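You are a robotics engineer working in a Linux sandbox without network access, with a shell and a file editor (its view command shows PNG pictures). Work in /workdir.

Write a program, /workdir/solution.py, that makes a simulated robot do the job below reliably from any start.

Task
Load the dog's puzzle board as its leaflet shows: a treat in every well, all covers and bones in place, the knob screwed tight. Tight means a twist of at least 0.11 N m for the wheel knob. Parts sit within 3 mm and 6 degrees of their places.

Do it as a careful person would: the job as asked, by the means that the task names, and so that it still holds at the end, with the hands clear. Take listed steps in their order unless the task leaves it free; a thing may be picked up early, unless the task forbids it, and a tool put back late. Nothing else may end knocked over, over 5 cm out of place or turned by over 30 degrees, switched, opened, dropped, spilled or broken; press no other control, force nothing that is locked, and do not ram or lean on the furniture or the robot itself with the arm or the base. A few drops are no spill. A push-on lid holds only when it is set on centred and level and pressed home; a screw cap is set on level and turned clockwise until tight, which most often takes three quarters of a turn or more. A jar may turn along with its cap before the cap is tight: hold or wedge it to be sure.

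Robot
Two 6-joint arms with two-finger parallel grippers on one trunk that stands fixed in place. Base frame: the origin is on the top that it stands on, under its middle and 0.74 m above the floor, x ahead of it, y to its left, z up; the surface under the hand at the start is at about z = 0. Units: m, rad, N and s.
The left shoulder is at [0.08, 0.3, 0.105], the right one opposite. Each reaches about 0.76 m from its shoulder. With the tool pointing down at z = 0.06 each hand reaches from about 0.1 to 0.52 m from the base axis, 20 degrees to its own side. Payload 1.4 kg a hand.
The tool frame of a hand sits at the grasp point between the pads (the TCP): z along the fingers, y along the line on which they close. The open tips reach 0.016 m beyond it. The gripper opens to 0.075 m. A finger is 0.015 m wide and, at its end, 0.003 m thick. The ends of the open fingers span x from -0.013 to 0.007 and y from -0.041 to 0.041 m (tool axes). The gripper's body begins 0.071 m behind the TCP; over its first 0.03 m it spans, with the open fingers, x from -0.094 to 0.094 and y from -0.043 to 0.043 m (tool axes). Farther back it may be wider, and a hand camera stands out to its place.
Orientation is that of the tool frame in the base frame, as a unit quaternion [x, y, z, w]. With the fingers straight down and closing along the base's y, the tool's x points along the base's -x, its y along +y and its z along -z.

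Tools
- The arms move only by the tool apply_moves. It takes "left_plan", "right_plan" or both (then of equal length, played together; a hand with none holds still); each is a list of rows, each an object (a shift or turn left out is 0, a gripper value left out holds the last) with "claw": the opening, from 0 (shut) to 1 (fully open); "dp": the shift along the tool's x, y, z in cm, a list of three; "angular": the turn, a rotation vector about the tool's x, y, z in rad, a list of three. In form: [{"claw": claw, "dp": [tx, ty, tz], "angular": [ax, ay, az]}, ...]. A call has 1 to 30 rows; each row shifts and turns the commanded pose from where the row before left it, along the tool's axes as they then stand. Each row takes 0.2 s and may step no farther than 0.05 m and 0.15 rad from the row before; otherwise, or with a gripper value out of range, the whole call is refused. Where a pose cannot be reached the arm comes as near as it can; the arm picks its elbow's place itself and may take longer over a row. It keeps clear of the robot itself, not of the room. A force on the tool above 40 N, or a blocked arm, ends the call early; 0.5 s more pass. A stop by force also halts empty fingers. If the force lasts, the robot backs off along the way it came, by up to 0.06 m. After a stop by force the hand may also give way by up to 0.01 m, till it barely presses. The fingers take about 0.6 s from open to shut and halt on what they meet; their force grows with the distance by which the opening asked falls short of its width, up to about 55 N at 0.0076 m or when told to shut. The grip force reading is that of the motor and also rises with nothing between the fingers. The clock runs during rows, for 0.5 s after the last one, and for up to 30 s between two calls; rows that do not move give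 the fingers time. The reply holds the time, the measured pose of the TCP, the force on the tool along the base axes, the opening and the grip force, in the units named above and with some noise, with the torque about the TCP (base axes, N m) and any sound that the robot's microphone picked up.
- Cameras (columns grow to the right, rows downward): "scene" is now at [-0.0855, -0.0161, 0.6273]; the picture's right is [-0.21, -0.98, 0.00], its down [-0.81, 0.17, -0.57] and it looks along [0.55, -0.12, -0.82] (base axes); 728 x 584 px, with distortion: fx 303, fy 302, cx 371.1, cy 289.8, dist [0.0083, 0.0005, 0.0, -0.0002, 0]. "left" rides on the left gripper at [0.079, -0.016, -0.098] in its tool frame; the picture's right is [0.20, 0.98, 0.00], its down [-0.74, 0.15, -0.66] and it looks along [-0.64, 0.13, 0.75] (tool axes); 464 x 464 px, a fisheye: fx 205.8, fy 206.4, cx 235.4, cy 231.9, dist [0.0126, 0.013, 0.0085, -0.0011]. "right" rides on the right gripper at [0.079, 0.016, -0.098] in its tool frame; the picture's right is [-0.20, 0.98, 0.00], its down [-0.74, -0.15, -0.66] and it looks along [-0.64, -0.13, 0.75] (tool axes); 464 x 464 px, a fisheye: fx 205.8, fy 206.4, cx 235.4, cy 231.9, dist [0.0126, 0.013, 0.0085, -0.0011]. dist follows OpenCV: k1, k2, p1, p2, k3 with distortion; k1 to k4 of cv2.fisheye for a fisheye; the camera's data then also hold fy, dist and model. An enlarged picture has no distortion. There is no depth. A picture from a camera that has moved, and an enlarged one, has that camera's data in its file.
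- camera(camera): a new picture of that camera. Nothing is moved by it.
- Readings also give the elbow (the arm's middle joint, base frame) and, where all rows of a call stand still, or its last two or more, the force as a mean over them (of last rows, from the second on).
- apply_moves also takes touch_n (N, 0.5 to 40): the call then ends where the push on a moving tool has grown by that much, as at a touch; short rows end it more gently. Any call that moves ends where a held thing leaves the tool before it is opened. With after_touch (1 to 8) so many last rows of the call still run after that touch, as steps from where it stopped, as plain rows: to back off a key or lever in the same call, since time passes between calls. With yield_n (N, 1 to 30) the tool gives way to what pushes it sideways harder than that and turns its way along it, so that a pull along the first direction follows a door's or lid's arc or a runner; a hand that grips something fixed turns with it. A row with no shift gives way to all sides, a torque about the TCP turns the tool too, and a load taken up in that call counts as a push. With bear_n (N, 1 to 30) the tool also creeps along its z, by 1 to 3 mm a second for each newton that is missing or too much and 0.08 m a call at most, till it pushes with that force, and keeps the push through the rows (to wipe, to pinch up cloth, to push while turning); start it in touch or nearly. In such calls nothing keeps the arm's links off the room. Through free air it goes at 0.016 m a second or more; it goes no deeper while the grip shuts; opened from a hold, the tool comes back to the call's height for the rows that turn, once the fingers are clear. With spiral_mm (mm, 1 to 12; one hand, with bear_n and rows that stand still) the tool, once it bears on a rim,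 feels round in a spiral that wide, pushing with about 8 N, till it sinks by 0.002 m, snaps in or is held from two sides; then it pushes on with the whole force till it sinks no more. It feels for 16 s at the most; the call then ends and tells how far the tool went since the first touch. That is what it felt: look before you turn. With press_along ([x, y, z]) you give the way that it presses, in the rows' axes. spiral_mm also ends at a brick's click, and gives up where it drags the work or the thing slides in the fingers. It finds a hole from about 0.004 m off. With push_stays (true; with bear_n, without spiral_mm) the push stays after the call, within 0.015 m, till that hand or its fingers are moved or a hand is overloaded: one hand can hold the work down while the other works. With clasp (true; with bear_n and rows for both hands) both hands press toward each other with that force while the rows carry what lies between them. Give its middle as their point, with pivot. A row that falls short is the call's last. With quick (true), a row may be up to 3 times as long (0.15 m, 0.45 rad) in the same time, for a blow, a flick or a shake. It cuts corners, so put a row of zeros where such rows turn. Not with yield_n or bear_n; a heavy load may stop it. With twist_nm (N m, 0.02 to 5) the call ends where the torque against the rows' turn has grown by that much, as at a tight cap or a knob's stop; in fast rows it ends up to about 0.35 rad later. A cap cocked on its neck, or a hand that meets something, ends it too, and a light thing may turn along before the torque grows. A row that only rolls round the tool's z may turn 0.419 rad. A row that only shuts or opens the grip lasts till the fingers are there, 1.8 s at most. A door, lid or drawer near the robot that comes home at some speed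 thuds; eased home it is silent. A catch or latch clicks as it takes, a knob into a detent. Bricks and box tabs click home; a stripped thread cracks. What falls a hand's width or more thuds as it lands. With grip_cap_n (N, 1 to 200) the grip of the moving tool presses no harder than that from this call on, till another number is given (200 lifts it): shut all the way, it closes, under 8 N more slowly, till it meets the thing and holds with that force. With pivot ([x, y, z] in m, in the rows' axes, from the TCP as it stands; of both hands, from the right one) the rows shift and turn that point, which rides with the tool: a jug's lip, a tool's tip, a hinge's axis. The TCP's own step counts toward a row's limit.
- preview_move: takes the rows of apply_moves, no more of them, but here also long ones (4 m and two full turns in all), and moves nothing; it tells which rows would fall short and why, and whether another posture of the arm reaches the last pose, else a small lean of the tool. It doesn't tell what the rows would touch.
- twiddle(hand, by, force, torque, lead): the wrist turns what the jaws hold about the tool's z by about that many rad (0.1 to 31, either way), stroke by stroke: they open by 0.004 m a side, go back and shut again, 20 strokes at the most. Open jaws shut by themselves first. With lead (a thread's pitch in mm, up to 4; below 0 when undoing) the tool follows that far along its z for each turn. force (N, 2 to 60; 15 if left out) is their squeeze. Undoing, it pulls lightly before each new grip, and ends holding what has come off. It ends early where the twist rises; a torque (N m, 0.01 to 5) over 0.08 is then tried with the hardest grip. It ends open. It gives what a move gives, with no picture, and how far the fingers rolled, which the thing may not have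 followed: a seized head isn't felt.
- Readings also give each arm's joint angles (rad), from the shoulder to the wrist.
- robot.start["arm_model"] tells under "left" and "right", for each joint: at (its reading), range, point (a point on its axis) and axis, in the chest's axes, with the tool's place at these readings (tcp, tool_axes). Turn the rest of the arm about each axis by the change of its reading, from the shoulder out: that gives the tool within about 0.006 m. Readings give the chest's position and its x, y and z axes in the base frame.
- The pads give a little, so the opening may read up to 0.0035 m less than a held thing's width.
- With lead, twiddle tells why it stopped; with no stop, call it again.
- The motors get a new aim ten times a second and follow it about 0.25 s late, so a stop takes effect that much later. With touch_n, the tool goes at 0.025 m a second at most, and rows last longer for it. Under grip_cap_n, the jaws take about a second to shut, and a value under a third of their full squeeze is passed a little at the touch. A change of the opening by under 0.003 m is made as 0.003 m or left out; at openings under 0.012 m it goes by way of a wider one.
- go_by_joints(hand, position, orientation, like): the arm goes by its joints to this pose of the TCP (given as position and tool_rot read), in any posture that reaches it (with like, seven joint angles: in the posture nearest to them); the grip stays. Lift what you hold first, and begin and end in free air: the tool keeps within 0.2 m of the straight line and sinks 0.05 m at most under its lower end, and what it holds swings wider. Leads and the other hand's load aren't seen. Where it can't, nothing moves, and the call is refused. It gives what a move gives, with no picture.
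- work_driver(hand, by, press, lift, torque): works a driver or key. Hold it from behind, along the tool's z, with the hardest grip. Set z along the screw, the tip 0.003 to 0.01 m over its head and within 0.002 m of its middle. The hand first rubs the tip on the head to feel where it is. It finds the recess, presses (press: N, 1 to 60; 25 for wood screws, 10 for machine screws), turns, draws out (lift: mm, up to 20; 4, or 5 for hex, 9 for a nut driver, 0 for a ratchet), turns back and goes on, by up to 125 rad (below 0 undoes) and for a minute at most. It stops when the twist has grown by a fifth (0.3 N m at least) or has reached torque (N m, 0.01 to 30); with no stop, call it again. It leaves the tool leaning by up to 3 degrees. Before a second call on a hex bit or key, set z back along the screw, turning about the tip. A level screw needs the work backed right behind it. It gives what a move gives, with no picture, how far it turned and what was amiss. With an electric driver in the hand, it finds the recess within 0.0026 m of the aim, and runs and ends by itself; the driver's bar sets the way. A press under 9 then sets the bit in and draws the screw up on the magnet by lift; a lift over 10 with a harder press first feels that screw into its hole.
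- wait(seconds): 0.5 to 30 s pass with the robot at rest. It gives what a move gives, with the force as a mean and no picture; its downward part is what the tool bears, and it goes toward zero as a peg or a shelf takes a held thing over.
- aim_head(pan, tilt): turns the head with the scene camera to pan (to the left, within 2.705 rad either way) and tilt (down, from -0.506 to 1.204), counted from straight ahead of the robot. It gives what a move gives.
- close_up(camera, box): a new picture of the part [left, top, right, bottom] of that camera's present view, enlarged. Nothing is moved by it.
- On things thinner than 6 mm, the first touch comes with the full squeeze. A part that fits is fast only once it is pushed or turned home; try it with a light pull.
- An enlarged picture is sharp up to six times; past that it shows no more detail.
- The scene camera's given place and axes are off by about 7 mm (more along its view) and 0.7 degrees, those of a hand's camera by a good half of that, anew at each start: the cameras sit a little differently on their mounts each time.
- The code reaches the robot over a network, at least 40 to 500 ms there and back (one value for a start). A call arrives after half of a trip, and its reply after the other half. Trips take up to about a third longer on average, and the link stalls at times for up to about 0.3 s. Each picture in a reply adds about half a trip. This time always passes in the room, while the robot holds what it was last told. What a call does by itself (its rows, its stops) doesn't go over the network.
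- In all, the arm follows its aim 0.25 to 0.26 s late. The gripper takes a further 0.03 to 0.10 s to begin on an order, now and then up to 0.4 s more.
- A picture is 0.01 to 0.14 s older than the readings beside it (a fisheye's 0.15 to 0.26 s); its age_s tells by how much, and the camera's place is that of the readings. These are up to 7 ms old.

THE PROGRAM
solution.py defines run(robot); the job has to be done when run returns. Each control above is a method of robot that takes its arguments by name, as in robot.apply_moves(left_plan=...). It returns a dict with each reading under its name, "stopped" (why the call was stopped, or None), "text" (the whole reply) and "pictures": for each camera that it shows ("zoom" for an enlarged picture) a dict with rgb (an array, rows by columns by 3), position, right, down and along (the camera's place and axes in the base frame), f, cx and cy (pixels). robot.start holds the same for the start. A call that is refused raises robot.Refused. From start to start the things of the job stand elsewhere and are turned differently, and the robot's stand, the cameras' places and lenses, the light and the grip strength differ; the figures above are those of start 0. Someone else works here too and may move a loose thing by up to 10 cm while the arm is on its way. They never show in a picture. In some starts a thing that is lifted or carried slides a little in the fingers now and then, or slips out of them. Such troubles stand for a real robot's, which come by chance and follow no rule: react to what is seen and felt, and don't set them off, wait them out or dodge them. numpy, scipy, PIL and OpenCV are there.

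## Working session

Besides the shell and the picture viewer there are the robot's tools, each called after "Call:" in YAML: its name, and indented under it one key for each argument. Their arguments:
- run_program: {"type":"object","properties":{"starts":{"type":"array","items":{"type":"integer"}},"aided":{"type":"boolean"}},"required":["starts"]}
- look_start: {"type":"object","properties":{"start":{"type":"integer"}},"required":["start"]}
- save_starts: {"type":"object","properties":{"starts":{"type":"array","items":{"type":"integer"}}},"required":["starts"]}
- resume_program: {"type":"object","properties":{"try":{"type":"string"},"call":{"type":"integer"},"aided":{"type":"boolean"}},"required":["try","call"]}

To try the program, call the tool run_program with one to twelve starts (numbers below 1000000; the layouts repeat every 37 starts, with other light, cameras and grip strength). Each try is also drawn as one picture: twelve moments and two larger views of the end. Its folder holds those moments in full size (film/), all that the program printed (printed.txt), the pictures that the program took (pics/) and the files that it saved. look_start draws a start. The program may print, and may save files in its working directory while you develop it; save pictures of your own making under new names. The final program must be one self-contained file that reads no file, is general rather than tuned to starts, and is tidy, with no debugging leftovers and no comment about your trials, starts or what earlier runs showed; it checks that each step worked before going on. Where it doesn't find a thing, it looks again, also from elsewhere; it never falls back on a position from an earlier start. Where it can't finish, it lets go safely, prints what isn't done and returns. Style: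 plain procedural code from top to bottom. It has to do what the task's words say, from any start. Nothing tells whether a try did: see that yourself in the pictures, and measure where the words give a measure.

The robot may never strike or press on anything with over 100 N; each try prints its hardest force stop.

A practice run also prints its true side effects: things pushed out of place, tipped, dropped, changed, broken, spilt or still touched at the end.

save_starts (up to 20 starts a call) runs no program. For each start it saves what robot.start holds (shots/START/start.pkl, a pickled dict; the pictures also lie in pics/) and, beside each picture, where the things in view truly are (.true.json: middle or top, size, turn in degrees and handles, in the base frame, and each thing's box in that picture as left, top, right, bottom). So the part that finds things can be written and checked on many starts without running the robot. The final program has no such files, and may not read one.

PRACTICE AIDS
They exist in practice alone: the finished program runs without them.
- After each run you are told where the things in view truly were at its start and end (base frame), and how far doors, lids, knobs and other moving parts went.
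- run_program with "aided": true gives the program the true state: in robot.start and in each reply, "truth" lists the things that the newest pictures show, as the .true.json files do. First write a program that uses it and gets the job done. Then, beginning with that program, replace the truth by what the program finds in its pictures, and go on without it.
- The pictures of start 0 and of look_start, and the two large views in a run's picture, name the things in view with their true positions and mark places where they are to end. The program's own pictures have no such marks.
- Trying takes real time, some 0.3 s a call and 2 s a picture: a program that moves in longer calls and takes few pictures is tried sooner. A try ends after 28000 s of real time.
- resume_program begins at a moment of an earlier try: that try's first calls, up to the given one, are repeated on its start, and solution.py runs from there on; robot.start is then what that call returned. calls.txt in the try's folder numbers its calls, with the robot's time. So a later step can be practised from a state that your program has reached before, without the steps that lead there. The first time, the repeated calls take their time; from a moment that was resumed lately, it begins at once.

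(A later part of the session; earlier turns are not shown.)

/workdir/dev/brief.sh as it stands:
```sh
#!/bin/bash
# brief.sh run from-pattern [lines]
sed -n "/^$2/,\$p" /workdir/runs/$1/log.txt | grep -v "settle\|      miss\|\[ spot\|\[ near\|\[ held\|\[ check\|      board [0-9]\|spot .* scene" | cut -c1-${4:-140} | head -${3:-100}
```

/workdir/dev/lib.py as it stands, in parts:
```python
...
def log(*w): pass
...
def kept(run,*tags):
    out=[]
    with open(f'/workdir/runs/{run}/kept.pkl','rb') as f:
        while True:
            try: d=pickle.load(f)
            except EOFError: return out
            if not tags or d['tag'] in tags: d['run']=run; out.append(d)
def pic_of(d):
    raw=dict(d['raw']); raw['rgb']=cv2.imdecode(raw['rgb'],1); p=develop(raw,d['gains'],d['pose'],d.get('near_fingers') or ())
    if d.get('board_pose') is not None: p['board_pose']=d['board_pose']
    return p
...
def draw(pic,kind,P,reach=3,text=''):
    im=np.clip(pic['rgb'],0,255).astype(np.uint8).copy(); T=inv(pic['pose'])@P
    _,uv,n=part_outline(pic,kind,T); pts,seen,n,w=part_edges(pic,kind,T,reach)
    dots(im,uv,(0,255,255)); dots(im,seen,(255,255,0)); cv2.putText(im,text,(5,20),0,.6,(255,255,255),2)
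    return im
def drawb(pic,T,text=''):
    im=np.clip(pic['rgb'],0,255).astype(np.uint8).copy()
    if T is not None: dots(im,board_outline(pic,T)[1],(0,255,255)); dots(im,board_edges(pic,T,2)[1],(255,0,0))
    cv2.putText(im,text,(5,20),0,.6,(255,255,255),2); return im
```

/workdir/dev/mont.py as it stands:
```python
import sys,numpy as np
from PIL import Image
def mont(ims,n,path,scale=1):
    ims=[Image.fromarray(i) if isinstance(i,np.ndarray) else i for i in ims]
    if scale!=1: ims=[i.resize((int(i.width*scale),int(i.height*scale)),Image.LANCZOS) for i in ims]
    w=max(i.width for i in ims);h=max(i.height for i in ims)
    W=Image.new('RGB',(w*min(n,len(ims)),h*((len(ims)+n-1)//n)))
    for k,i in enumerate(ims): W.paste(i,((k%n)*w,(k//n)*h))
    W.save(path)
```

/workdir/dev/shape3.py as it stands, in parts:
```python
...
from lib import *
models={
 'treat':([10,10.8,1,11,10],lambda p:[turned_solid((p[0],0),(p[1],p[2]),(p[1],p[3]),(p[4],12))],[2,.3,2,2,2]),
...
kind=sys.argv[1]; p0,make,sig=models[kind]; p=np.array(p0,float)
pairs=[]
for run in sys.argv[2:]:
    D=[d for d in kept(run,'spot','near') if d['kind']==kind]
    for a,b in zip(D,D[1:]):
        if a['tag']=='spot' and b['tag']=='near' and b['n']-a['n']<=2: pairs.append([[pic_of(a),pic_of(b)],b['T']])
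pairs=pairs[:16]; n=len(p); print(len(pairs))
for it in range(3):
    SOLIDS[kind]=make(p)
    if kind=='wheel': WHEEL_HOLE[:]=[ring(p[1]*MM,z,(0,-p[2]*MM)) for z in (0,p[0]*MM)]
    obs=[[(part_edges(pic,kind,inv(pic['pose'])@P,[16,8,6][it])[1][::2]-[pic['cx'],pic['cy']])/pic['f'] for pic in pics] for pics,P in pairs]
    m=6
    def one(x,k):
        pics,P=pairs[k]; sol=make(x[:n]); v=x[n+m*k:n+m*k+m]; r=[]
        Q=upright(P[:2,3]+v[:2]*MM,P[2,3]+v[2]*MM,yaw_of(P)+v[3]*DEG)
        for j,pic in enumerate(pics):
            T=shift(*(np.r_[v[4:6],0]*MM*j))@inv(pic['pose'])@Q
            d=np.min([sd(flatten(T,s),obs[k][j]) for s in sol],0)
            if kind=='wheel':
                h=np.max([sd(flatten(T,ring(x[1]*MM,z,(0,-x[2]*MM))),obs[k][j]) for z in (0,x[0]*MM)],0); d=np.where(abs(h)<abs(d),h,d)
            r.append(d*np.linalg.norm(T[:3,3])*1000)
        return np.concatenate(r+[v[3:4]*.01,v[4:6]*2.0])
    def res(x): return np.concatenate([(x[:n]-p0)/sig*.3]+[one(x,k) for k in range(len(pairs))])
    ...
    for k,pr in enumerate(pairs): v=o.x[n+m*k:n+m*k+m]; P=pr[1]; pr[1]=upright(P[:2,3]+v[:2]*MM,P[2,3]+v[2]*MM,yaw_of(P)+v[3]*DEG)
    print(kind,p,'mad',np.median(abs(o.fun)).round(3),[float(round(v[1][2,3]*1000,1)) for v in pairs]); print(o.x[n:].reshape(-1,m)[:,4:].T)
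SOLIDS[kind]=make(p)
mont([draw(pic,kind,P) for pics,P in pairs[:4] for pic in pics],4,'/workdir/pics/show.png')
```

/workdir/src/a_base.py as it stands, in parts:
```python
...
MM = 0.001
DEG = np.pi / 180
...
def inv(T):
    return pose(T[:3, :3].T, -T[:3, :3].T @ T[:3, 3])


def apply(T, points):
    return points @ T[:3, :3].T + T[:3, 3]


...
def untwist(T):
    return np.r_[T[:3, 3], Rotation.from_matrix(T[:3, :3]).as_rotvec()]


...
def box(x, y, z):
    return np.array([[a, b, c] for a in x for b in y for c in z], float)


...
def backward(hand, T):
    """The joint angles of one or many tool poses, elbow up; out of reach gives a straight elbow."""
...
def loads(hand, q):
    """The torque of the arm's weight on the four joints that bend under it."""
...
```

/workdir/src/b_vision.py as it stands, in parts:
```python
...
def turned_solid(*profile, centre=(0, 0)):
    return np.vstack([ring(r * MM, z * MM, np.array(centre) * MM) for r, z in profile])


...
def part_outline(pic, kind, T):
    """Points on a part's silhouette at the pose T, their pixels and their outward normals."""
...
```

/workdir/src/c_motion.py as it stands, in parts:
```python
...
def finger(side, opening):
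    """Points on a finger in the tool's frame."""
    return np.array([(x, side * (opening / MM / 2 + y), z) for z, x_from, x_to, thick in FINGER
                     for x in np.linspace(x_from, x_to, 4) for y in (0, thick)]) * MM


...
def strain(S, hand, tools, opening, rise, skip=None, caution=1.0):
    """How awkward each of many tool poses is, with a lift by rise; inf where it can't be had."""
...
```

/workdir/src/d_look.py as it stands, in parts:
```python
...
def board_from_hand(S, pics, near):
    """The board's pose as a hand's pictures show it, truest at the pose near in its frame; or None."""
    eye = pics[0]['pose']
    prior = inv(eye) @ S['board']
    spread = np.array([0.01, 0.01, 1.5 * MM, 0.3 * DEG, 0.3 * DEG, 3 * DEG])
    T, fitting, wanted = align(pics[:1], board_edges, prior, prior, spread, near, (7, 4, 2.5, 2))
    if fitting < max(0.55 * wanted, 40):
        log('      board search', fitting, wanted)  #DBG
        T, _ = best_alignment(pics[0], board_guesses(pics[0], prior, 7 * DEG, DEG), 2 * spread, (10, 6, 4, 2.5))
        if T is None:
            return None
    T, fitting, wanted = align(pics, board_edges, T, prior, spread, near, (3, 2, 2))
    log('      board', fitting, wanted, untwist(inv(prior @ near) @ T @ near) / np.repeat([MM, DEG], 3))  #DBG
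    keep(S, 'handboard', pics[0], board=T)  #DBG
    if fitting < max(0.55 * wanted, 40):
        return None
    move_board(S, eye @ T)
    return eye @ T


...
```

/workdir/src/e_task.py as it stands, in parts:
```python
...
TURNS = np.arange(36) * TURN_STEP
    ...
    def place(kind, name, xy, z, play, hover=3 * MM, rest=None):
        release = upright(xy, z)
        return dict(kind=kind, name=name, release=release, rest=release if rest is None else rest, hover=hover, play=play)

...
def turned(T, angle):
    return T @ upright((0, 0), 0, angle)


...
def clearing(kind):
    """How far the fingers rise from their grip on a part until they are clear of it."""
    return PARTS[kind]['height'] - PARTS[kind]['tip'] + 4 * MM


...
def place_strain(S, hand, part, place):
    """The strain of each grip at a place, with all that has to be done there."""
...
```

```bash
cd /workdir && dev/brief.sh 009_start1 "wheel" 215 130
```

```text
wheel time 385.2 call 312
  plan right 0.23 tilt 0.0 from [ 469.7  -413.27    3.54] via False
    travel right risk 0.0 height 0.09 in 0.0
    spot wheel right [ 463.7  -419.27] 0.0 fit 0.93 vs [-1.1, -1.4, 1.6, -0.1]
    near look 0.92 [ 0.15  0.85 -0.01] vs [-0.9, -0.6, 1.6, 0.1]
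    gripped 27.0 20.3 True
    travel right risk 0.0 height 0.06 in 0.5
      held 0.87 [ 1.57  0.01 -0.01  0.2  -0.48 -1.77]
     miss [ 1.8   0.81 18.44 -0.68  0.1   1.72]
      held 0.89 [ 0.07 -0.03 -0.03 -0.   -0.13 -0.15]
     miss [ 0.5   1.09  2.21 -0.07  0.12  0.09]
      held 0.86 [ 0.01 -0.01  0.03 -0.05 -0.06 -0.23]
     miss [-0.15 -1.11 -0.07 -0.   -0.06  0.28]
      held 0.88 [ 0.01 -0.01 -0.04  0.02  0.03  0.16]
     miss [-0.24 -0.53  0.87  0.07  0.05  0.11]
      held 0.87 [-0.01  0.02  0.06  0.   -0.05  0.13]
     miss [ 1.52  0.6  -1.3  -0.51 -0.22  0.05]
      held 0.89 [ 0.01 -0.04 -0.01 -0.01  0.03  0.06]
     miss [ 0.7  -0.61  0.13 -0.28 -0.04  0.03]
      held 0.89 [ 0.    0.02 -0.02  0.02 -0.04  0.06]
     miss [ 0.08 -0.37  0.4  -0.16  0.05 -0.07]
     sunk [-0.64  0.6   6.31] [0.0, 0.6, -0.1]
   STUCK wheel
      held 0.87 [ 0.01  0.01  0.03  0.   -0.17 -0.93]
     miss [ 0.3   0.17 -2.69 -0.22 -0.    1.09]
      held 0.88 [ 0.16  0.02  0.55  0.14 -0.67  0.3 ]
     miss [ 0.66  0.91 -0.75 -0.61  0.29 -0.49]
      held 0.06 [ 0.84 -0.14  0.05 -0.14 -0.28  3.44]
     miss [-0.27 -0.23 -1.48 -0.2   0.01 -0.08]
      held 0.06 [ 0.26  0.42  0.04 -0.08 -0.09  4.17]
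     miss [-1.14 -0.09  0.87  0.18  0.25  0.02]
      held 0.05 [ 1.   -0.46  0.16  0.04  0.4   2.93]
     miss [ 0.39 -0.85 -0.67 -0.12  0.03  0.02]
      held 0.07 [ 0.28  0.35  0.04 -0.12 -0.12  4.15]
     miss [-0.06  1.13  2.41 -0.06  0.04  0.03]
      held 0.07 [ 0.36  0.36  0.   -0.15 -0.39  3.98]
     miss [ 0.55  0.73 -0.85 -0.12 -0.15 -0.14]
     sunk [ 0.01  0.84 17.28] [0.0, 1.9, 5.7]
   STUCK wheel
      held 0.04 [ 1.78 -1.1   0.08  0.04 -0.04  2.93]
     miss [ -0.83   0.07 -12.01  -0.46  -0.5    0.3 ]
      held 0.06 [ 0.3   0.33  0.03 -0.09 -0.11  4.13]
     miss [-0.14 -0.24  0.   -0.07  0.27 -0.12]
     sunk [-0.19  0.11  3.52] [-0.5, 0.4, 0.6]
   STUCK wheel
      held 0.07 [ 0.34  0.37 -0.03 -0.16 -0.43  3.91]
     miss [ 1.07 -0.53 -0.63 -0.17 -0.16 -0.04]
      held 0.07 [ 0.38  0.43  0.05 -0.17 -0.49  4.12]
     miss [-0.36  0.15  2.29  0.14 -0.11  0.02]
      held 0.07 [ 0.33  0.38 -0.04 -0.16 -0.49  4.1 ]
     miss [-0.12 -0.78  0.55 -0.02  0.11  0.16]
      held 0.05 [ 0.32  0.42 -0.02 -0.13 -0.36  3.96]
     miss [ 0.76  0.22 -1.19 -0.13 -0.13  0.08]
      held 0.05 [ 0.7  -0.05  0.05 -0.08 -0.35  3.9 ]
     miss [ 0.37  0.2  -1.62 -0.01 -0.19 -0.  ]
      held 0.07 [ 0.63  0.16 -0.02 -0.14 -0.64  3.68]
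     miss [-0.62 -1.01  0.82  0.    0.07  0.08]
      held 0.07 [ 0.38  0.22  0.01 -0.05 -0.21  4.02]
     miss [-0.63  0.3   0.05  0.1  -0.11 -0.16]
     sunk [0.14 0.37 3.09] [-0.5, -1.0, -0.4]
   STUCK wheel
      held 0.06 [ 0.35  0.43  0.07 -0.14 -0.3   3.92]
     miss [-2.95 -0.08  2.85  0.04  0.46  0.28]
      held 0.07 [ 0.3   0.36 -0.03 -0.06 -0.32  3.97]
     miss [-0.37 -0.57 -0.9  -0.1  -0.06  0.07]
      held 0.06 [ 0.36  0.46  0.05 -0.13 -0.42  4.  ]
     miss [ 0.8  -0.17  2.34 -0.15  0.04  0.03]
      held 0.06 [ 0.37  0.13  0.03 -0.12 -0.21  4.27]
     miss [ 0.36  0.14 -1.12 -0.04  0.12 -0.2 ]
      held 0.05 [ 0.34  0.38  0.07 -0.02 -0.1   3.69]
     miss [ 0.25  0.41 -0.06  0.02  0.03  0.09]
      held 0.07 [ 0.38  0.31 -0.09 -0.18 -0.64  4.41]
     miss [ 1.49 -0.51 -3.47 -0.24 -0.4  -0.04]
      held 0.07 [ 0.43  0.41 -0.03 -0.09 -0.5   3.97]
     miss [ 0.66 -0.9  -0.78 -0.07 -0.08  0.16]
     sunk [-0.17  1.42 17.05] [0.1, 1.5, 6.3]
   STUCK wheel
      held 0.04 [ 1.78 -0.84  0.11 -0.03  0.05  3.38]
     miss [ -0.39  -0.28 -14.92  -0.52  -1.1   -0.22]
      held 0.07 [ 0.22  0.43 -0.07 -0.2  -0.6   4.08]
     miss [ 0.28  0.43  2.21 -0.16  0.09 -0.11]
      held 0.06 [ 0.23  0.26  0.   -0.06 -0.17  4.05]
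     miss [ 0.44  0.56 -0.59 -0.1  -0.02 -0.09]
      held 0.07 [ 0.34  0.4  -0.19 -0.18 -0.91  4.09]
     miss [ 0.98  1.   -2.11  0.32 -0.2  -0.05]
      held 0.07 [ 0.34  0.44 -0.09 -0.11 -0.72  4.02]
     miss [-0.25 -0.91  1.04 -0.12 -0.14  0.12]
      held 0.07 [ 0.29  0.45 -0.03 -0.18 -0.62  3.82]
     miss [ 0.36 -0.93 -1.1   0.    0.02 -0.  ]
      held 0.06 [ 0.23  0.24  0.05 -0.12 -0.43  3.68]
     miss [-0.41  0.64  1.64  0.14  0.16  0.01]
     sunk [-0.32  0.68  1.96] [1.3, 3.5, 0.8]
     check wheel 0.95 [-0.65  0.31  2.02  0.49 -0.14 -1.76] vs [-4.7, 0.9, 1.3, 0.6]
cup 1 time 609.8 call 543
  plan right 0.0 tilt 0.0 from [183.05  81.55   1.21] via False
    travel right risk 0.0 height 0.09 in 0.0
    spot cup right [180.65  81.35] 0.0 fit 0.97 vs [-5.8, -0.2, 0.6, 0.0]
    near look 0.91 [-0.32  0.03 -0.46] vs [-6.1, -0.2, 0.1, 0.0]
    gripped 40.6 8.0 True
    travel right risk 0.0 height 0.12 in 0.0
      held 0.65 [ 0.15  0.03  0.1   0.07 -0.69  0.  ]
     miss [-0.05  0.62 16.65 -0.15 -0.51  0.11]
      held 0.56 [-0.12 -0.06  0.15 -0.15  0.14 -0.  ]
     miss [0.62 1.34 1.46 0.47 0.08 0.03]
      held 0.51 [-0.02  0.02  0.   -0.07  0.08 -0.  ]
     miss [ 0.24 -0.32 -0.37  0.05  0.14 -0.18]
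      held 0.6 [-0.05  0.    0.04 -0.15  0.03 -0.  ]
     miss [ 0.34 -1.3   0.14 -0.17 -0.01 -0.24]
      held 0.54 [ 0.   -0.02  0.03  0.13  0.1  -0.  ]
     miss [-0.17 -0.05  0.54 -0.19 -0.01 -0.08]
     sunk [0.48 0.48 0.99] [1.7, 0.8, 0.9]
     check cup 1 0.76 [ 0.07  0.41  0.33 -0.58 -0.36  0.  ] vs [-3.6, -1.0, -0.9, 0.0]
cup 2 time 650.5 call 581
  plan left 0.0 tilt 0.0 from [454.   187.56   0.07] via False
    travel left risk 9.45 height 0.06 in 0.0
    spot cup left [456.   189.56] 0.0 fit 0.99 vs [-2.1, 2.2, 1.2, 0.0]
    near look 0.98 [-0.03 -0.38  0.07] vs [-2.1, 1.8, 1.2, 0.0]
    gripped 39.4 15.5 True
    travel left risk 0.0 height 0.2 in 0.0
      held 0.81 [-0.59 -0.18  0.68 -0.1  -0.94 -0.  ]
     miss [ 0.5  -0.36 19.88  0.33 -0.97 -0.21]
      held 0.71 [ 0.17  0.04 -0.19 -0.2   0.62 -0.  ]
     miss [-1.79  0.02 -1.56 -0.2   0.72 -0.29]
      held 0.74 [-0.1  -0.03  0.04  0.16 -0.61 -0.  ]
     miss [ 0.79  0.23 -0.36  0.11 -0.52 -0.03]
      held 0.74 [ 0.02  0.   -0.03  0.01 -0.   -0.  ]
     miss [-0.6  -0.21 -0.16 -0.2   0.    0.01]
      held 0.75 [-0.04 -0.01  0.1  -0.02  0.   -0.  ]
     miss [ 0.83 -0.61 -0.11 -0.04 -0.02  0.07]
      held 0.74 [ 0.03  0.02 -0.09  0.04 -0.02 -0.  ]
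     miss [-0.04  0.57 -1.01 -0.21 -0.22  0.08]
      held 0.76 [-0.02 -0.02  0.09 -0.01  0.02 -0.  ]
     miss [ 0.33  0.06 -0.14  0.06  0.07  0.1 ]
     sunk [ 0.69 -0.94  1.14] [1.5, -2.1, 0.8]
     check cup 2 0.66 [-0.1   1.71  0.24  0.27 -0.66  0.  ] vs [-2.2, 0.5, -1.1, 0.0]
slider 1 time 707.7 call 633
  plan right 0.0 tilt 0.0 from [151.07 -44.06  -4.61] via False
    travel right risk 15.16 height 0.06 in 0.0
    spot slider right [147.07 -45.06] 0.0 fit 0.97 vs [-4.4, -0.0, -2.6, 0.4]
    near look 0.97 [ 0.08  0.26 -0.01] vs [-4.3, 0.2, -2.7, 0.4]
    gripped 15.8 16.1 True
    travel right risk 0.0 height 0.12 in 0.0
      held 0.97 [-0.2  -0.   -0.14  0.04  0.78 -0.18]
     miss [ 4.06 -1.85 21.1  -0.41  0.43  0.55]
      held 0.96 [ 0.35  0.17 -0.25  0.18 -0.09  0.15]
     miss [-0.85  0.36 -1.05  0.1   0.02 -0.28]
      held 0.96 [-0.    0.02  0.02  0.12  0.05  0.04]
     miss [-0.69 -0.02 -0.73 -0.04  0.04 -0.06]
      held 0.96 [-0.04 -0.01  0.08  0.18 -0.05  0.04]
     miss [ 0.29 -0.26  1.05 -0.4  -0.21 -0.06]
     sunk [-0.12  0.22 -0.47] [0.0, -0.6, -0.5]
     pushed [68.73 24.97 -7.78] [-2.6, -0.7, 0.8]
     check slider 1 1.0 [-0.05 -1.59 -0.66 -0.35 -0.06  0.26] vs [-2.9, -0.4, -2.1, -0.5]
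slider 2 time 759.7 call 672
  plan right 1.31 tilt 16.0 from [471.61 -14.05  -6.9 ] via False
    travel right risk 0.0 height 0.06 in 0.5
    spot slider right [467.61 -15.05] 0.0 fit 0.98 vs [-2.0, 2.1, -2.7, 0.1]
    near look 0.95 [-1.26  1.26  1.02] vs [-3.3, 3.4, -1.7, 0.3]
    gripped 15.8 16.8 True
    travel right risk 0.0 height 0.1 in 0.0
      held 0.9 [-1.48 -0.53 -0.33 -0.05  0.2  -0.12]
     miss [-0.43  0.51 16.57 -0.18  0.62  0.01]
      held 0.87 [ 0.2   0.07 -0.15  0.11 -0.02  0.01]
     miss [-0.53 -0.42 -0.64  0.09 -0.03 -0.06]
      held 0.88 [ 0.05  0.07 -0.16  0.03 -0.02  0.01]
     miss [-0.55 -0.18 -0.32  0.1  -0.01 -0.1 ]
      held 0.87 [ 0.01  0.   -0.06 -0.01  0.07 -0.03]
     miss [ 1.36  1.18 -1.8   0.19  0.11  0.37]
      held 0.88 [ 0.    0.02  0.    0.01  0.01 -0.02]
     miss [ 0.09 -0.3   0.98 -0.13 -0.1  -0.01]
     sunk [ 1.1  -0.13  5.08] [1.1, 0.0, 4.7]
   STUCK slider 2
      held 0.94 [ 0.35 -0.07 -0.62 -0.49  0.4   0.05]
     miss [-1.99  0.38 -4.13  0.44  0.99  0.  ]
      held 0.9 [-0.29  0.04  0.52  0.42  0.36 -0.2 ]
     miss [-0.03 -0.12 -0.28 -0.72 -0.19 -0.01]
     sunk [ 0.42 -0.17  5.22] [-0.7, -0.7, 4.1]
   STUCK slider 2
      held 0.88 [ 0.09  0.13 -0.1   0.05  0.25 -0.17]
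     miss [-0.6   1.28 -3.33  0.18  0.23  0.23]
      held 0.91 [ 0.21 -0.05 -0.44 -0.11  0.17  0.24]
     miss [-0.28 -0.3   0.8   0.06  0.39  0.05]
     sunk [ 1.16 -1.78  1.28] [0.1, 0.3, -0.4]
     pushed [124.25  26.34  -6.59] [-0.7, -0.8, -0.3]
     check slider 2 1.0 [-0.92  0.5   0.04  0.59  0.03  0.6 ] vs [-3.2, 0.7, -1.2, -0.0]
bone 1 time 817.0 call 730
  plan right 0.0 tilt 0.0 from [ 228.26 -278.75    4.11] via False
    travel right risk 0.0 height 0.06 in 0.0
    spot bone right [ 232.66 -285.55] 0.0 fit 0.94 vs [-1.2, -2.5, 2.0, 0.4]
    near look 0.91 [-0.38 -0.51 -0.5 ] vs [-1.6, -3.0, 1.5, 0.2]
    gripped 50.5 16.4 True
    travel right risk 0.0 height 0.09 in 0.0
      held 0.82 [-0.85  0.01  0.33  0.06  1.59  0.49]
     miss [ 1.36  0.54 18.7  -0.63  1.26 -0.04]
      held 0.86 [ 0.01  0.05 -0.24 -0.1   0.52 -0.17]
     miss [ 0.25 -0.75 -0.2   0.18  0.54  0.17]
      held 0.84 [ 0.   -0.   -0.07 -0.13  0.44 -0.05]
     miss [ 0.26 -0.45  0.32  0.19  0.33  0.16]
     sunk [ 0.63 -0.06  3.  ] [-1.2, -1.7, 2.9]
   STUCK bone 1
      held 0.83 [-0.07 -0.    0.06 -0.01  0.29  0.11]
     miss [-0.69  1.04 -3.6   0.19  0.52 -0.13]
      held 0.8 [ 0.03 -0.03 -0.01 -0.09  0.02 -0.14]
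     miss [-0.1  -0.11 -0.02 -0.11 -0.12  0.13]
     sunk [-0.03  0.07  2.87] [-0.5, 0.5, 1.5]
   STUCK bone 1
      held 0.82 [ 0.01  0.05 -0.05 -0.08  0.16 -0.  ]
     miss [-0.31  0.4   0.49  0.26  0.33 -0.12]
     sunk [0.05 0.21 2.87] [1.0, 1.3, 2.2]
   STUCK bone 1
      held 0.85 [ 0.04 -0.04  0.02  0.08 -0.06  0.25]
     miss [-0.67  1.41 -3.65  0.27  0.07 -0.32]
      held 0.84 [-0.04  0.    0.04 -0.08 -0.08 -0.24]
     miss [-0.2  -0.3   0.04 -0.03 -0.09  0.16]
     sunk [ 0.66 -0.5   3.23] [1.0, 0.0, 2.2]
```

```bash
cd /workdir && python - <<'EOF'
import sys; sys.path.insert(0,'dev')
from lib import *
for d in kept('009_start0','spot','near'):
    if d['kind']=='treat' and d['T'][2,3]>0.02: print(d['tag'],d['T'][:3,3]*1000)
D=kept('009_start1','held','check')
W=[d for d in D if d['kind']=='wheel']
sel=[W[0],W[6],W[7],W[9],W[-1]]+[[d for d in D if d['kind']==k][i] for k,i in (('cup',3),('cup',5),('cup',9),('slider',3),('slider',4),('bone',2),('bone',3))]
mont([draw(pic_of(d),d['kind'],d['T'],3,f"{d['tag']} {d['n']} {d['fit']:.2f}") for d in sel],4,'pics/show.png')
EOF
for s in 1 2 11; do echo == $s; grep -n "^[a-z]\|      board [0-9]\|board search\|survey board" runs/009_start$s/log.txt | tr -d '[]' | awk '/      board [0-9]/{ if ($5*$5+$6*$6>6 || $10*$10>0.6) print last, $0; next} /search|survey/{print; next} {last=$1" "$2}' | head -20; done
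```

```text
spot [296.32   2.76  33.87]
near [295.62   2.44  33.87]
== 1
2:  survey board vs 3.3, -2.0, 0.0, 0.6 tray 315. 250. 90.0
89:  survey board vs -3.5, 0.5, 0.0, 0.4 tray 300. 250. 90.0
1240:bone 1 1362:      board 234 259  2.54 -0.1  -0.1   0.01 -0.66 -0.14
1240:bone 1 1370:      board 237 255  3.66  0.07 -0.4   0.   -0.63 -0.04
1394:      board search 107 247
1240:bone 1 1395:      board 236 248  6.31 -0.87  0.07 -0.09 -0.76 -0.18
1240:bone 1 1421:      board 238 259  2.5   0.2  -0.44  0.08 -0.7  -0.18
1240:bone 1 1445:      board 240 262  3.77  0.22 -0.69  0.04 -0.68 -0.29
1474:  survey board vs -2.8, 0.6, 0.0, 0.2 tray 300. 250. 90.0
== 2
2:  survey board vs -1.7, 7.7, 0.0, 0.0 tray 435. 355. 90.0
89:  survey board vs -6.0, 8.5, 0.0, 2.5 tray 410. 355. 90.0
307:      board search 79 451
289:treat 7 308:      board 390 454  9.27  0.91 25.33 -0.05 -4.42 -1.1 
== 11
2:  survey board vs 3.3, 7.6, 0.0, -0.3 tray 465. 240. 90.0
92:  survey board vs -4.6, -0.1, 0.0, 0.5 tray 465. 240. 90.0
256:treat 6 267:      board 489 624 -2.04  1.46  0.05 -0.08 -0.14 -0.43
310:      board search 99 378
291:treat 7 311:      board 369 407  3.24  1.3  19.66 -0.27 -3.59  0.9 
321:  survey board vs -4.9, -0.4, 0.0, 0.9 tray 465. 240. 90.0
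340:  survey board vs -4.9, -0.4, 0.0, 0.9 tray 465. 240. 90.0
594:wheel time 605:      board 535 601 -2.29  1.76 -0.19  0.14 -0.02  0.24
695:cup 1 705:      board 422 460 -1.26 -2.18  0.14  0.13 -0.17 -0.13
830:slider 1 853:      board 401 445  1.55  3.12 -0.13  0.27  0.07  0.17
864:  survey board vs -4.9, -0.0, 0.0, 0.3 tray 465. 240. 90.0
```

View /workdir/pics/show.png

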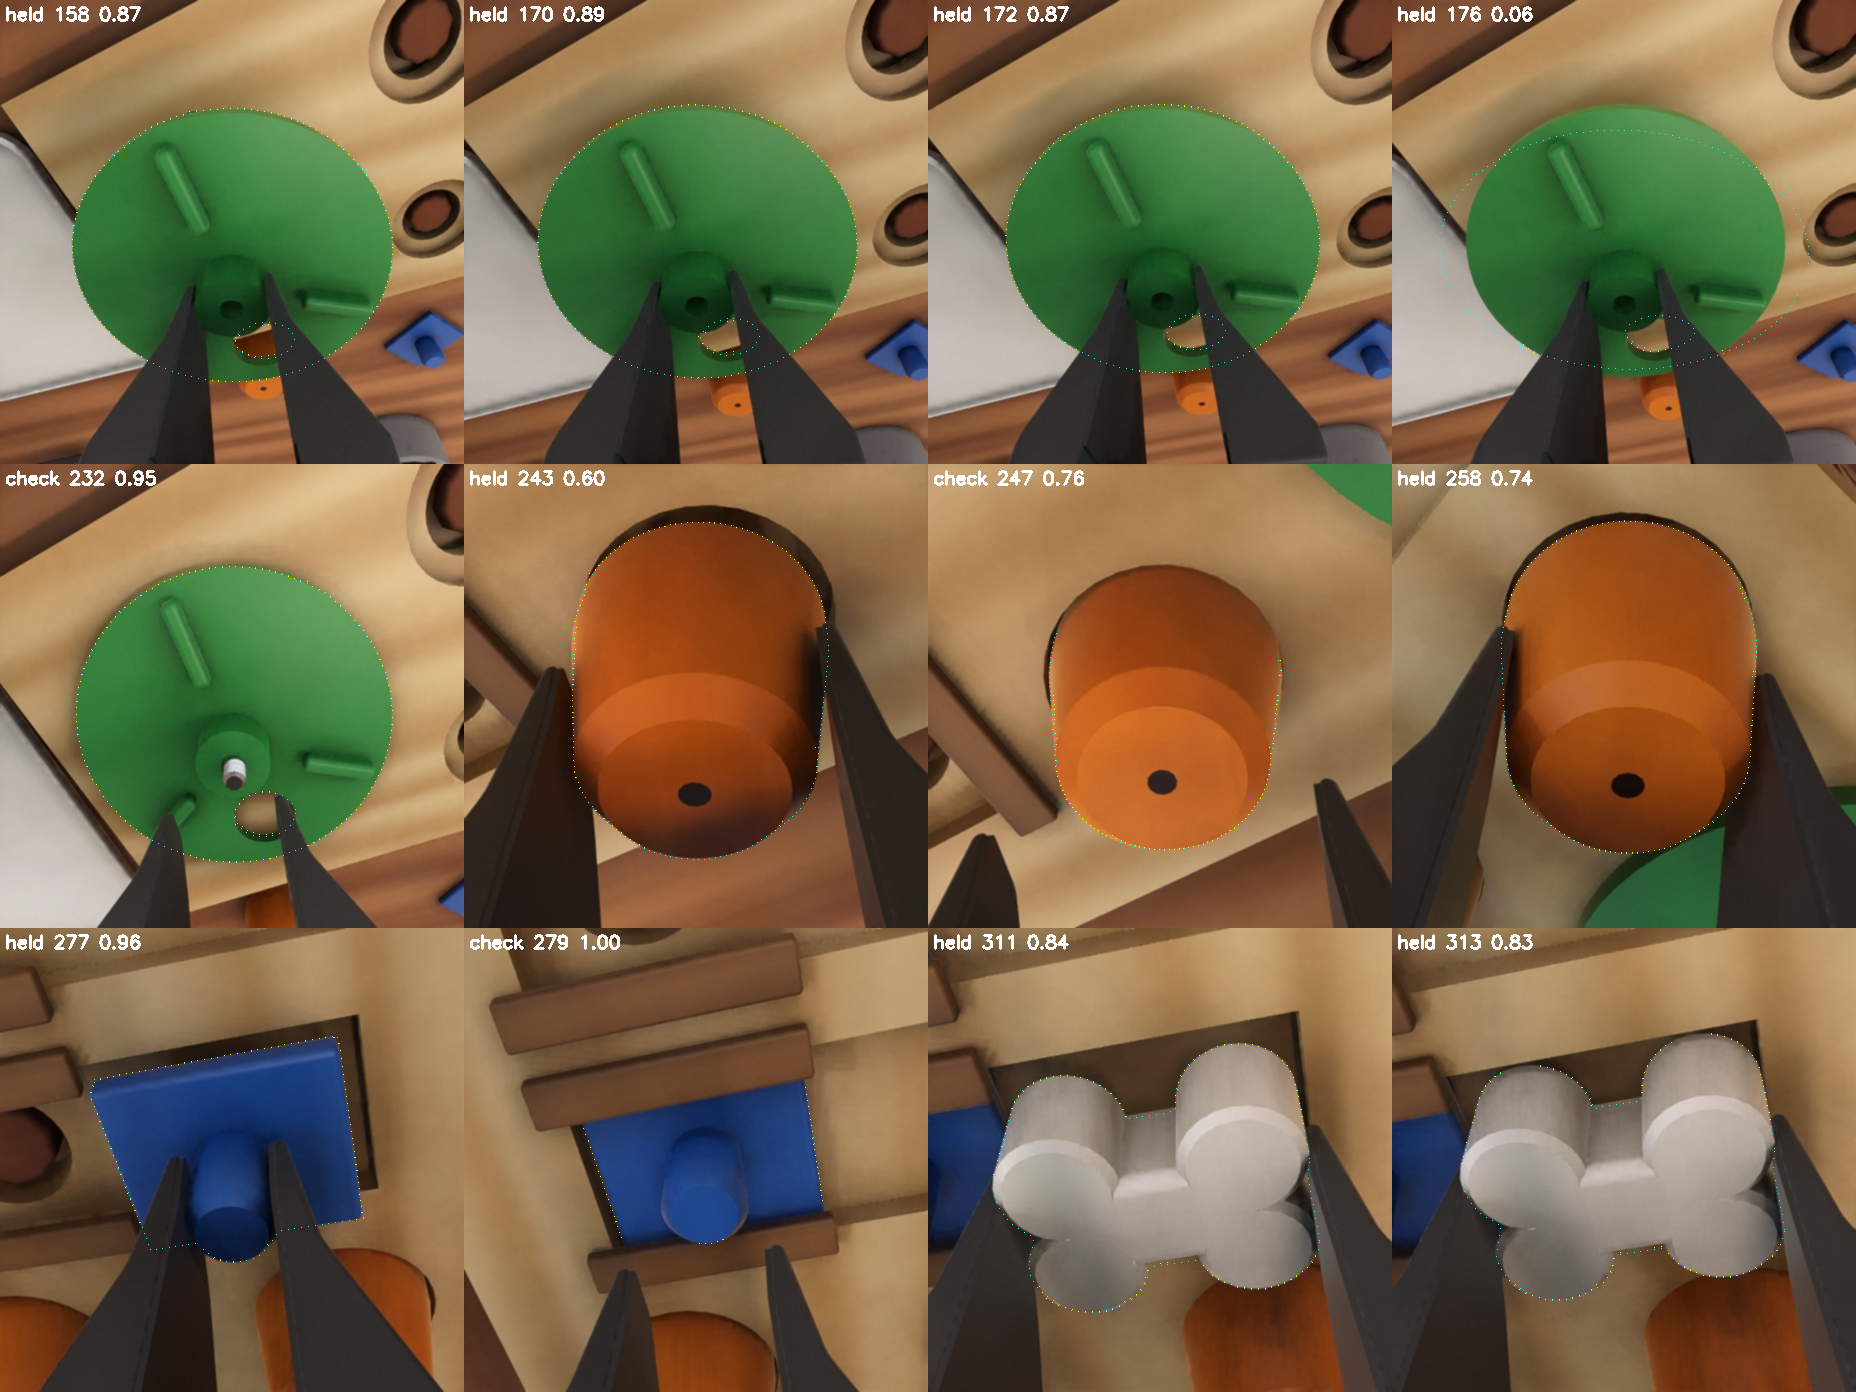

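```bash
cd /workdir && python - <<'EOF'
s=open('dev/shape3.py').read()
a=s.index("models={"); b=s.index("def sd")
s=s[:a]+'''def plate(x,y,z,b): return np.vstack([box((-x,x),(-y+b,y-b),(b,z-b)),box((-x+b,x-b),(-y,y),(b,z-b)),box((-x+b,x-b),(-y+b,y-b),(0,z))])*MM
models={
 'treat':([10.5,10.8,2,9,8.7],lambda p:[turned_solid((p[0],0),(p[1],p[2]),(p[1],p[3]),(p[4],12))],[2,.3,2,2,2]),
 'knob':([15.8,15.8,1,14,12],lambda p:[turned_solid((p[0],0),(p[1],p[2]),(p[1],p[3]),(p[4],21))],[2,1,2,5,5]),
 'cup':([22,6.7,18,35,13.3],lambda p:[turned_solid((p[0],0),(p[0],p[1]),(p[2],p[3]),(p[4],41))],[.3,5,5,5,5]),
 'slider':([5.5,20,23,8,26,7,.8],lambda p:[plate(p[1],p[2],p[0],p[6]),turned_solid((p[3],5),(p[3],p[4]),(p[5],27))],[1,.1,.1,1,1,1,1]),
 'bone':([10.5,9,20.8,9.3,8.2,15,21.5,10.5],lambda p:[turned_solid((p[7],0),(p[0],1),(p[0],p[2]),(p[3],22),centre=(x,y)) for x in (-p[1],p[1]) for y in (-p[5],p[5])]+[box((-p[4],p[4]),(-15,15),(0,p[6]))*MM],[1,1,1,1,1,1,1,1]),
 'wheel':([5,14,38,62,1],lambda p:[turned_solid((p[3],p[4]),(p[3],p[0]))],[3,1,1,.1,2]),
}
'''+s[b:]
s=s.replace("for z in (0,p[0]*MM)]","for z in (p[4]*MM,p[0]*MM)]").replace("for z in (0,x[0]*MM)]","for z in (x[4]*MM,x[0]*MM)]")
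s=s.replace("[v[3:4]*.01,v[4:6]*2.0]","[v[3:4]*.01,v[4:6]*2.0]+[np.full(30,(Q[2,3]/MM-Z0)*.08)]")
s=s.replace("pairs=[]\n","pairs=[]; Z0=float(os.environ.get('Z0',-0.4))+(4 if kind=='treat' else 0)\n")
s=s.replace("b['n']-a['n']<=2:","b['n']-a['n']<=2 and b['T'][2,3]<0.02:")
s=s.replace("pairs=pairs[:16]","pairs=pairs[::max(1,len(pairs)//12)][:16]").replace("[16,8,6][it]","[10,6,5][it]").replace("; print(o.x[n:].reshape(-1,m)[:,4:].T)","")
s=s.replace("'/workdir/pics/show.png'","f'/workdir/pics/shape_{kind}.png'")
open('dev/shape3.py','w').write(s)
EOF
for k in treat cup slider bone wheel; do python dev/shape3.py $k 009_start0 009_start1 009_start2 009_start11 | tail -1 & done; wait
```

```text
wheel [ 5.95 13.91 37.95 61.97  5.48] mad 0.055 [-0.4, 0.5, -0.9]
cup [22.13  7.1  18.16 35.11 13.49] mad 0.025 [-0.6, -0.1, -0.2, -0.4]
slider [ 5.64 20.08 22.79  7.13 25.63  6.07  1.09] mad 0.047 [-0.0, 0.9, -3.5, 0.3, -0.2]
treat [10.42 10.84  1.45  9.76  8.52] mad 0.113 [3.2, 3.4, 3.3, 3.3, 3.2, 2.6, 3.8, 3.5, 4.1, 4.3, 4.1, 4.4, 3.8, 4.5]
bone [10.52  9.01 19.86  8.61  8.73 15.22 20.54 10.12] mad 0.025 [-0.2, -0.1, -0.6, -0.4, -0.3, -0.5, -0.7, -0.1, -0.7, -0.6, -0.4, -0.4, -0.4, -0.3, -0.6]
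```

```bash
cd /workdir && python - <<'EOF'
import sys; sys.path.insert(0,'dev')
from lib import *
ims=[]
for run in ('009_start1','009_start11'):
    D=[d for d in kept(run,'near','held','check') if d['kind']=='wheel']
    for d in ([x for x in D if x['tag']=='near'][0],[x for x in D if x['tag']=='held'][2],D[-1]):
        p=pic_of(d); im=draw(p,'wheel',d['T']); uv=part_outline(p,'wheel',inv(p['pose'])@d['T'])[1]; u,v=uv[uv[:,1].argmin()].astype(int)
        ims.append(cv2.resize(im[max(v-15,0):max(v-15,0)+60,max(u-75,0):max(u-75,0)+150],None,fx=4,fy=4,interpolation=cv2.INTER_CUBIC))
mont(ims,3,'pics/a.png')
a=cv2.imread('pics/a.png'); b=cv2.imread('pics/shape_slider.png')[:464,:1800]
cv2.imwrite('pics/show.png',np.vstack([a,b]))
EOF
```

```text
(no output)
```

View /workdir/pics/show.png

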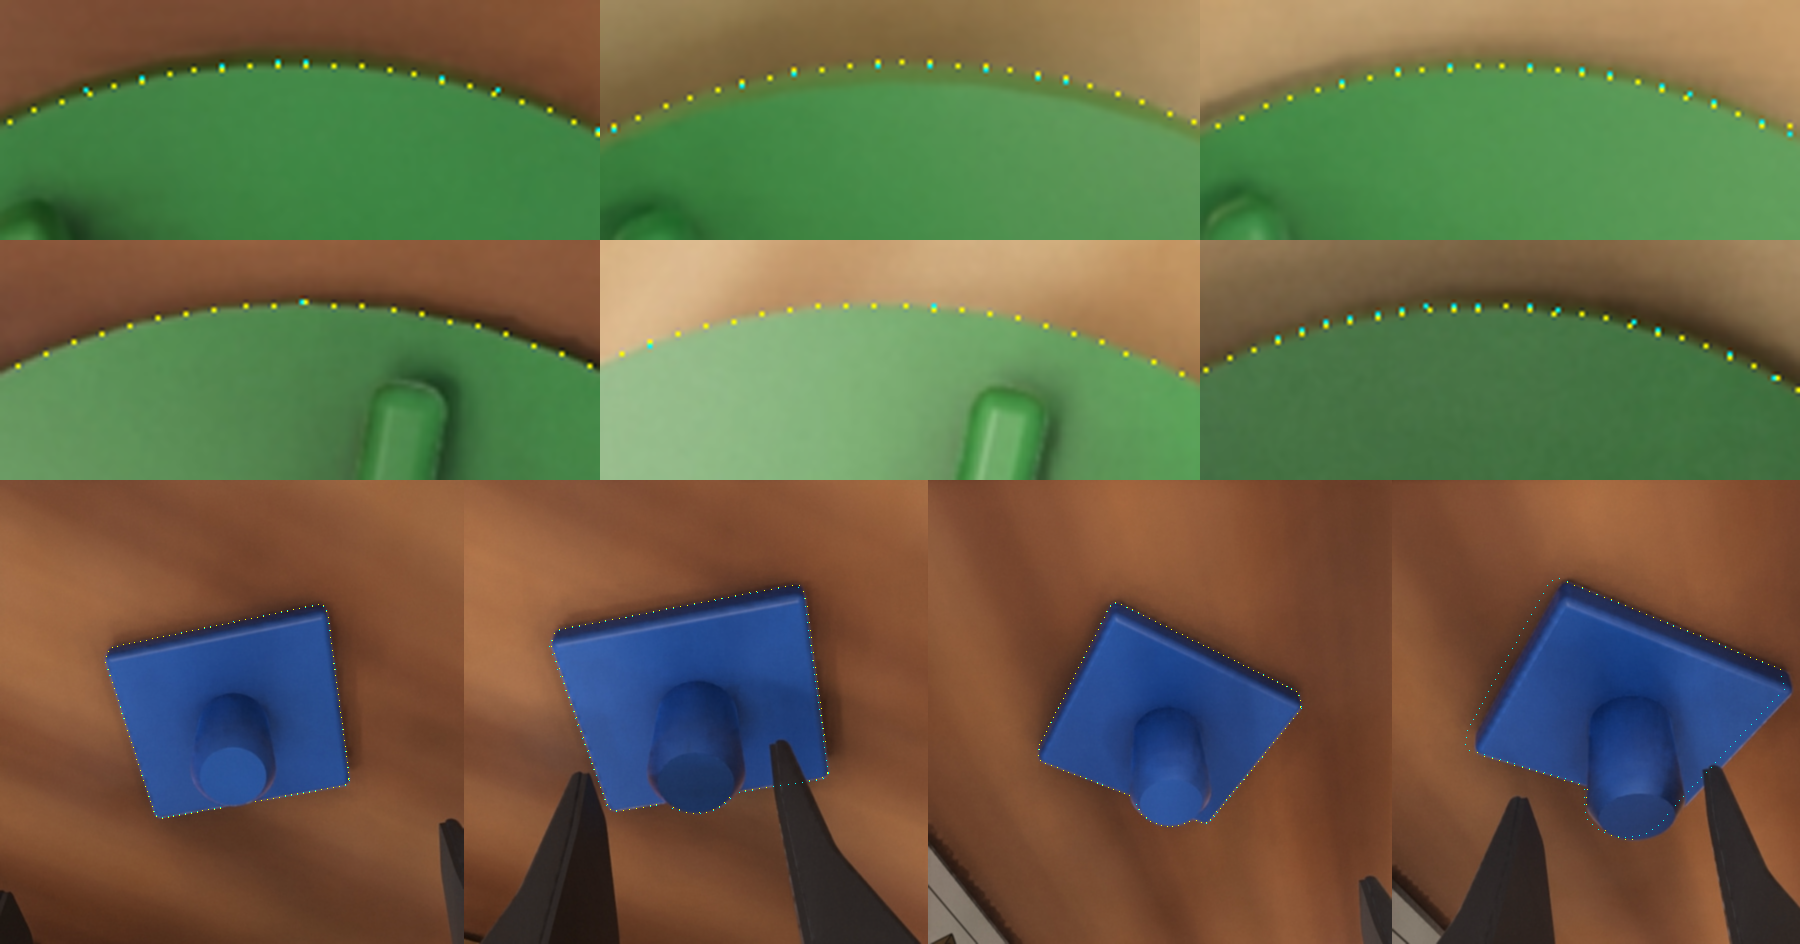

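```bash
cd /workdir && sed -n 300,312p runs/009_start2/log.txt | cut -c1-150; python - <<'EOF'
import sys; sys.path.insert(0,'dev')
from lib import *
ims=[]
for run in ('009_start2','009_start11'):
    D=kept(run,'handboard')
    prev=None
    for d in D:
        B=d['pose']@d['board']
        if abs(B[2,3]-.032)>.01:
            for e in (prev,d):
                print(run,e['n'],e['time'],e['hand'],e['tool'][:3,3]*1000,backward(e['hand'],e['tool']),untwist(inv(e['board_pose'])@e['pose']@e['board'])/np.repeat([MM,DEG],3))
                ims.append(drawb(pic_of(e),inv(e['pose'])@e['board_pose'],str(e['n'])))
        prev=d
mont(ims,4,'pics/show.png')
EOF
grep -n "" runs/009_start2/calls.txt | tail -14
```

```text
      held 0.97 [ 0.05  0.57  0.48  0.04  0.46 -0.  ]
     miss [ 0.94  3.03 18.06 -0.33  0.23 -0.07]
      settle [-0.5   0.13 -0.04] [0.06 0.08 0.17]
      board 411 480 [ 0.09 -0.13  0.13 -0.03 -0.25 -0.12]
      held 0.95 [-0.01 -0.02  0.13  0.    0.26 -0.  ]
     miss [-0.57  0.24 -0.4   0.04  0.42 -0.06]
     sunk [0.33 0.6  1.54] [0.7, -0.6, 2.1]
      board search 79 451
      board 390 454 [ 9.27  0.91 25.33 -0.05 -4.42 -1.1 ]
     check treat 7 0.4 [-3.3   2.65  0.01 -0.03  0.02 -0.  ] vs [-15.3, 7.9, 1.1, 0.0]
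        [ check 141 ]
   NOT SEATED treat 7
treat 7 time 417.1 call 284
009_start2 138 405.8 left [279.42 172.49  53.56] [-0.48 -0.    2.1   0.92 -0.07 -0.55] [-0.15  0.17  0.11 -0.25 -0.06 -0.12]
009_start2 140 417.1 left [281.53 178.87  72.67] [-0.49  0.    2.02  1.03 -0.13 -0.57] [ 7.63  3.35 15.55 -0.05 -4.42 -1.1 ]
009_start11 142 411.6 right [ 364.16 -196.92   55.23] [0.29 0.24 1.82 0.96 0.08 0.62] [-0.11 -0.36 -0.07  0.13  0.08  0.06]
009_start11 144 422.4 right [ 366.69 -198.53   67.94] [0.3  0.26 1.74 1.04 0.12 0.65] [ 2.66 -0.61 11.87 -0.27 -3.59  0.9 ]
273:273 400.2 s apply_moves
274:274 403.7 s apply_moves
275:275 403.9 s camera
276:276 404.2 s close_up
277:277 405.8 s apply_moves
278:278 406.0 s camera
279:279 406.3 s close_up
280:280 408.9 s apply_moves
281:281 414.8 s apply_moves
282:282 417.1 s apply_moves
283:283 417.3 s camera
284:284 417.6 s close_up
285:285 424.3 s apply_moves
286:286 430.2 s apply_moves
```

View /workdir/pics/show.png

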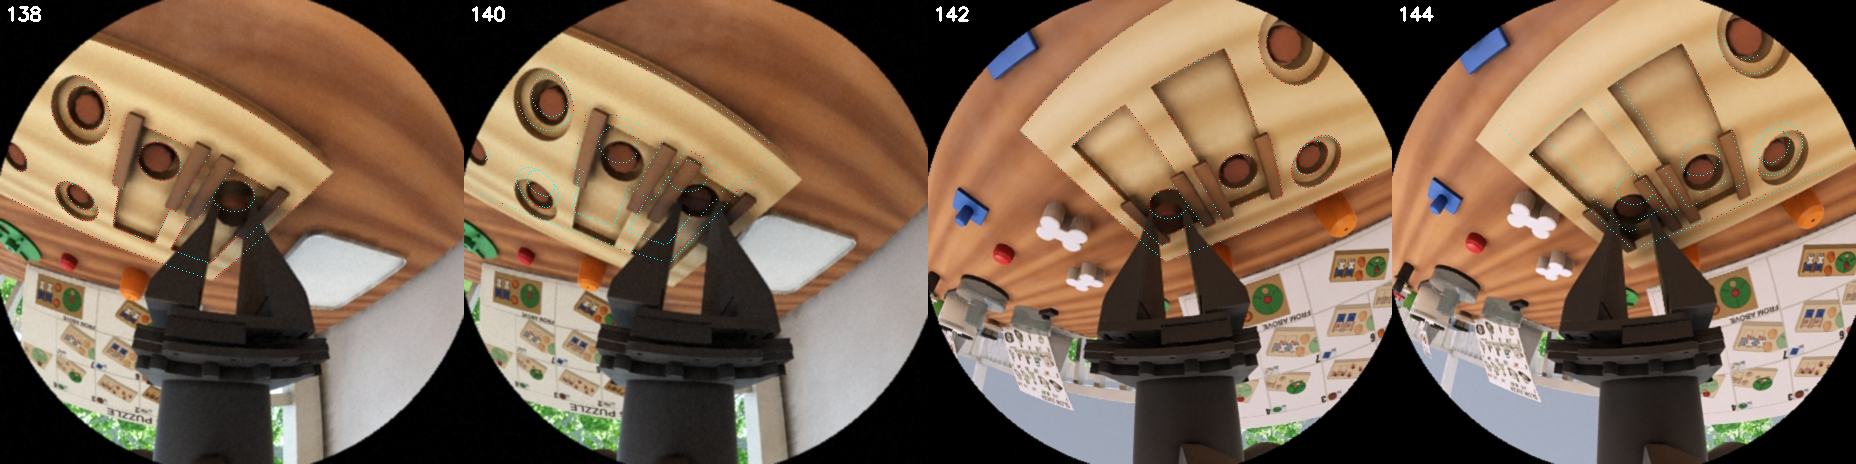

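```bash
cd /workdir && cat >> dev/lib.py <<'EOF'
import zlib
def state(run,n): return pickle.loads(zlib.decompress(open(f'/workdir/runs/{run}/states/{n}','rb').read()))
EOF
grep -A2 "^treat [67]" runs/009_start2/log.txt | cut -c1-120; python - <<'EOF'
import sys; sys.path.insert(0,'dev')
from lib import *
import re
n=[int(l.split()[-1]) for l in open('runs/009_start2/log.txt') if l.startswith('treat 7')][0]
S=state('009_start2',n); place=S['todo'][0]; part=[p for p in S['parts'] if p['kind']=='treat' and not p['place']][0]
print(place_strain(S,'left',part,place)[:3])
d=[d for d in kept('009_start2','held')][-1]
part['grip']=inv(d['T'])@d['tool']; part['width']=.0215; print(part['grip']*[1,1,1,1000])
S['board']=d['board_pose']
T=S['board']@place['release']
print(strain(S,'left',np.array([turned(T,t)@part['grip'] for t in TURNS]),.0275,clearing('treat'),part,.4))
print(apply(part['grip'],finger(1,.0275))[:16]*1000)
EOF
```

```text
treat 6 time 359.3 call 245
  plan left 0.83 tilt 8.0 from [415.12 413.25   4.16] via False
    travel left risk 0.0 height 0.08 in 0.0
--
treat 7 time 386.4 call 265
  plan left 0.83 tilt 8.0 from [462.05 384.27   3.92] via False
    travel left risk 0.0 height 0.08 in 0.0
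--
treat 7 time 417.1 call 284
  plan left inf tilt 0.0 from [283.57 173.07  12.  ] via False
UNFINISHED the treat is out of reach
[[1.2   inf  inf  inf  inf  inf  inf  inf  inf  inf  inf  inf  inf  inf  inf  inf  inf  inf 1.2   inf  inf  inf  inf  inf  inf  inf  inf  inf  inf  inf  inf  inf  inf  inf  inf  inf]
 [0.5  1.23  inf  inf  inf  inf  inf  inf  inf  inf  inf  inf  inf  inf  inf  inf 1.2  0.5  0.5  0.5  1.2   inf  inf  inf  inf  inf  inf  inf  inf  inf  inf  inf  inf  inf 1.2  0.5 ]
 [1.2   inf  inf  inf  inf  inf  inf  inf  inf  inf  inf  inf  inf  inf  inf  inf  inf  inf 1.2   inf  inf  inf  inf  inf  inf  inf  inf  inf  inf  inf  inf  inf  inf  inf  inf  inf]]
[[  -0.99    0.      0.15   -3.66]
 [   0.      1.     -0.     -0.52]
 [  -0.15   -0.     -0.99   18.83]
 [   0.      0.      0.   1000.  ]]
[6.2  7.02  inf  inf  inf  inf  inf  inf  inf  inf  inf  inf  inf  inf 6.9  6.2  6.2  6.2  6.2  6.2  6.2  6.2  6.2  6.2  6.2  6.2  6.2  6.2  6.2  6.2  6.2  6.2  6.2  6.2  6.2  6.2 ]
[[ 5.6  13.21  4.  ]
 [ 5.6  16.21  3.99]
 [ 1.32 13.21  3.37]
 [ 1.32 16.21  3.36]
 [-2.97 13.21  2.74]
 [-2.97 16.21  2.73]
 [-7.26 13.21  2.1 ]
 [-7.26 16.21  2.1 ]
 [10.37 13.22 12.79]
 [10.37 17.22 12.78]
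 [ 3.78 13.22 11.82]
 [ 3.78 17.22 11.81]
 [-2.82 13.22 10.84]
 [-2.82 17.22 10.84]
 [-9.41 13.22  9.87]
 [-9.41 17.22  9.87]]
```

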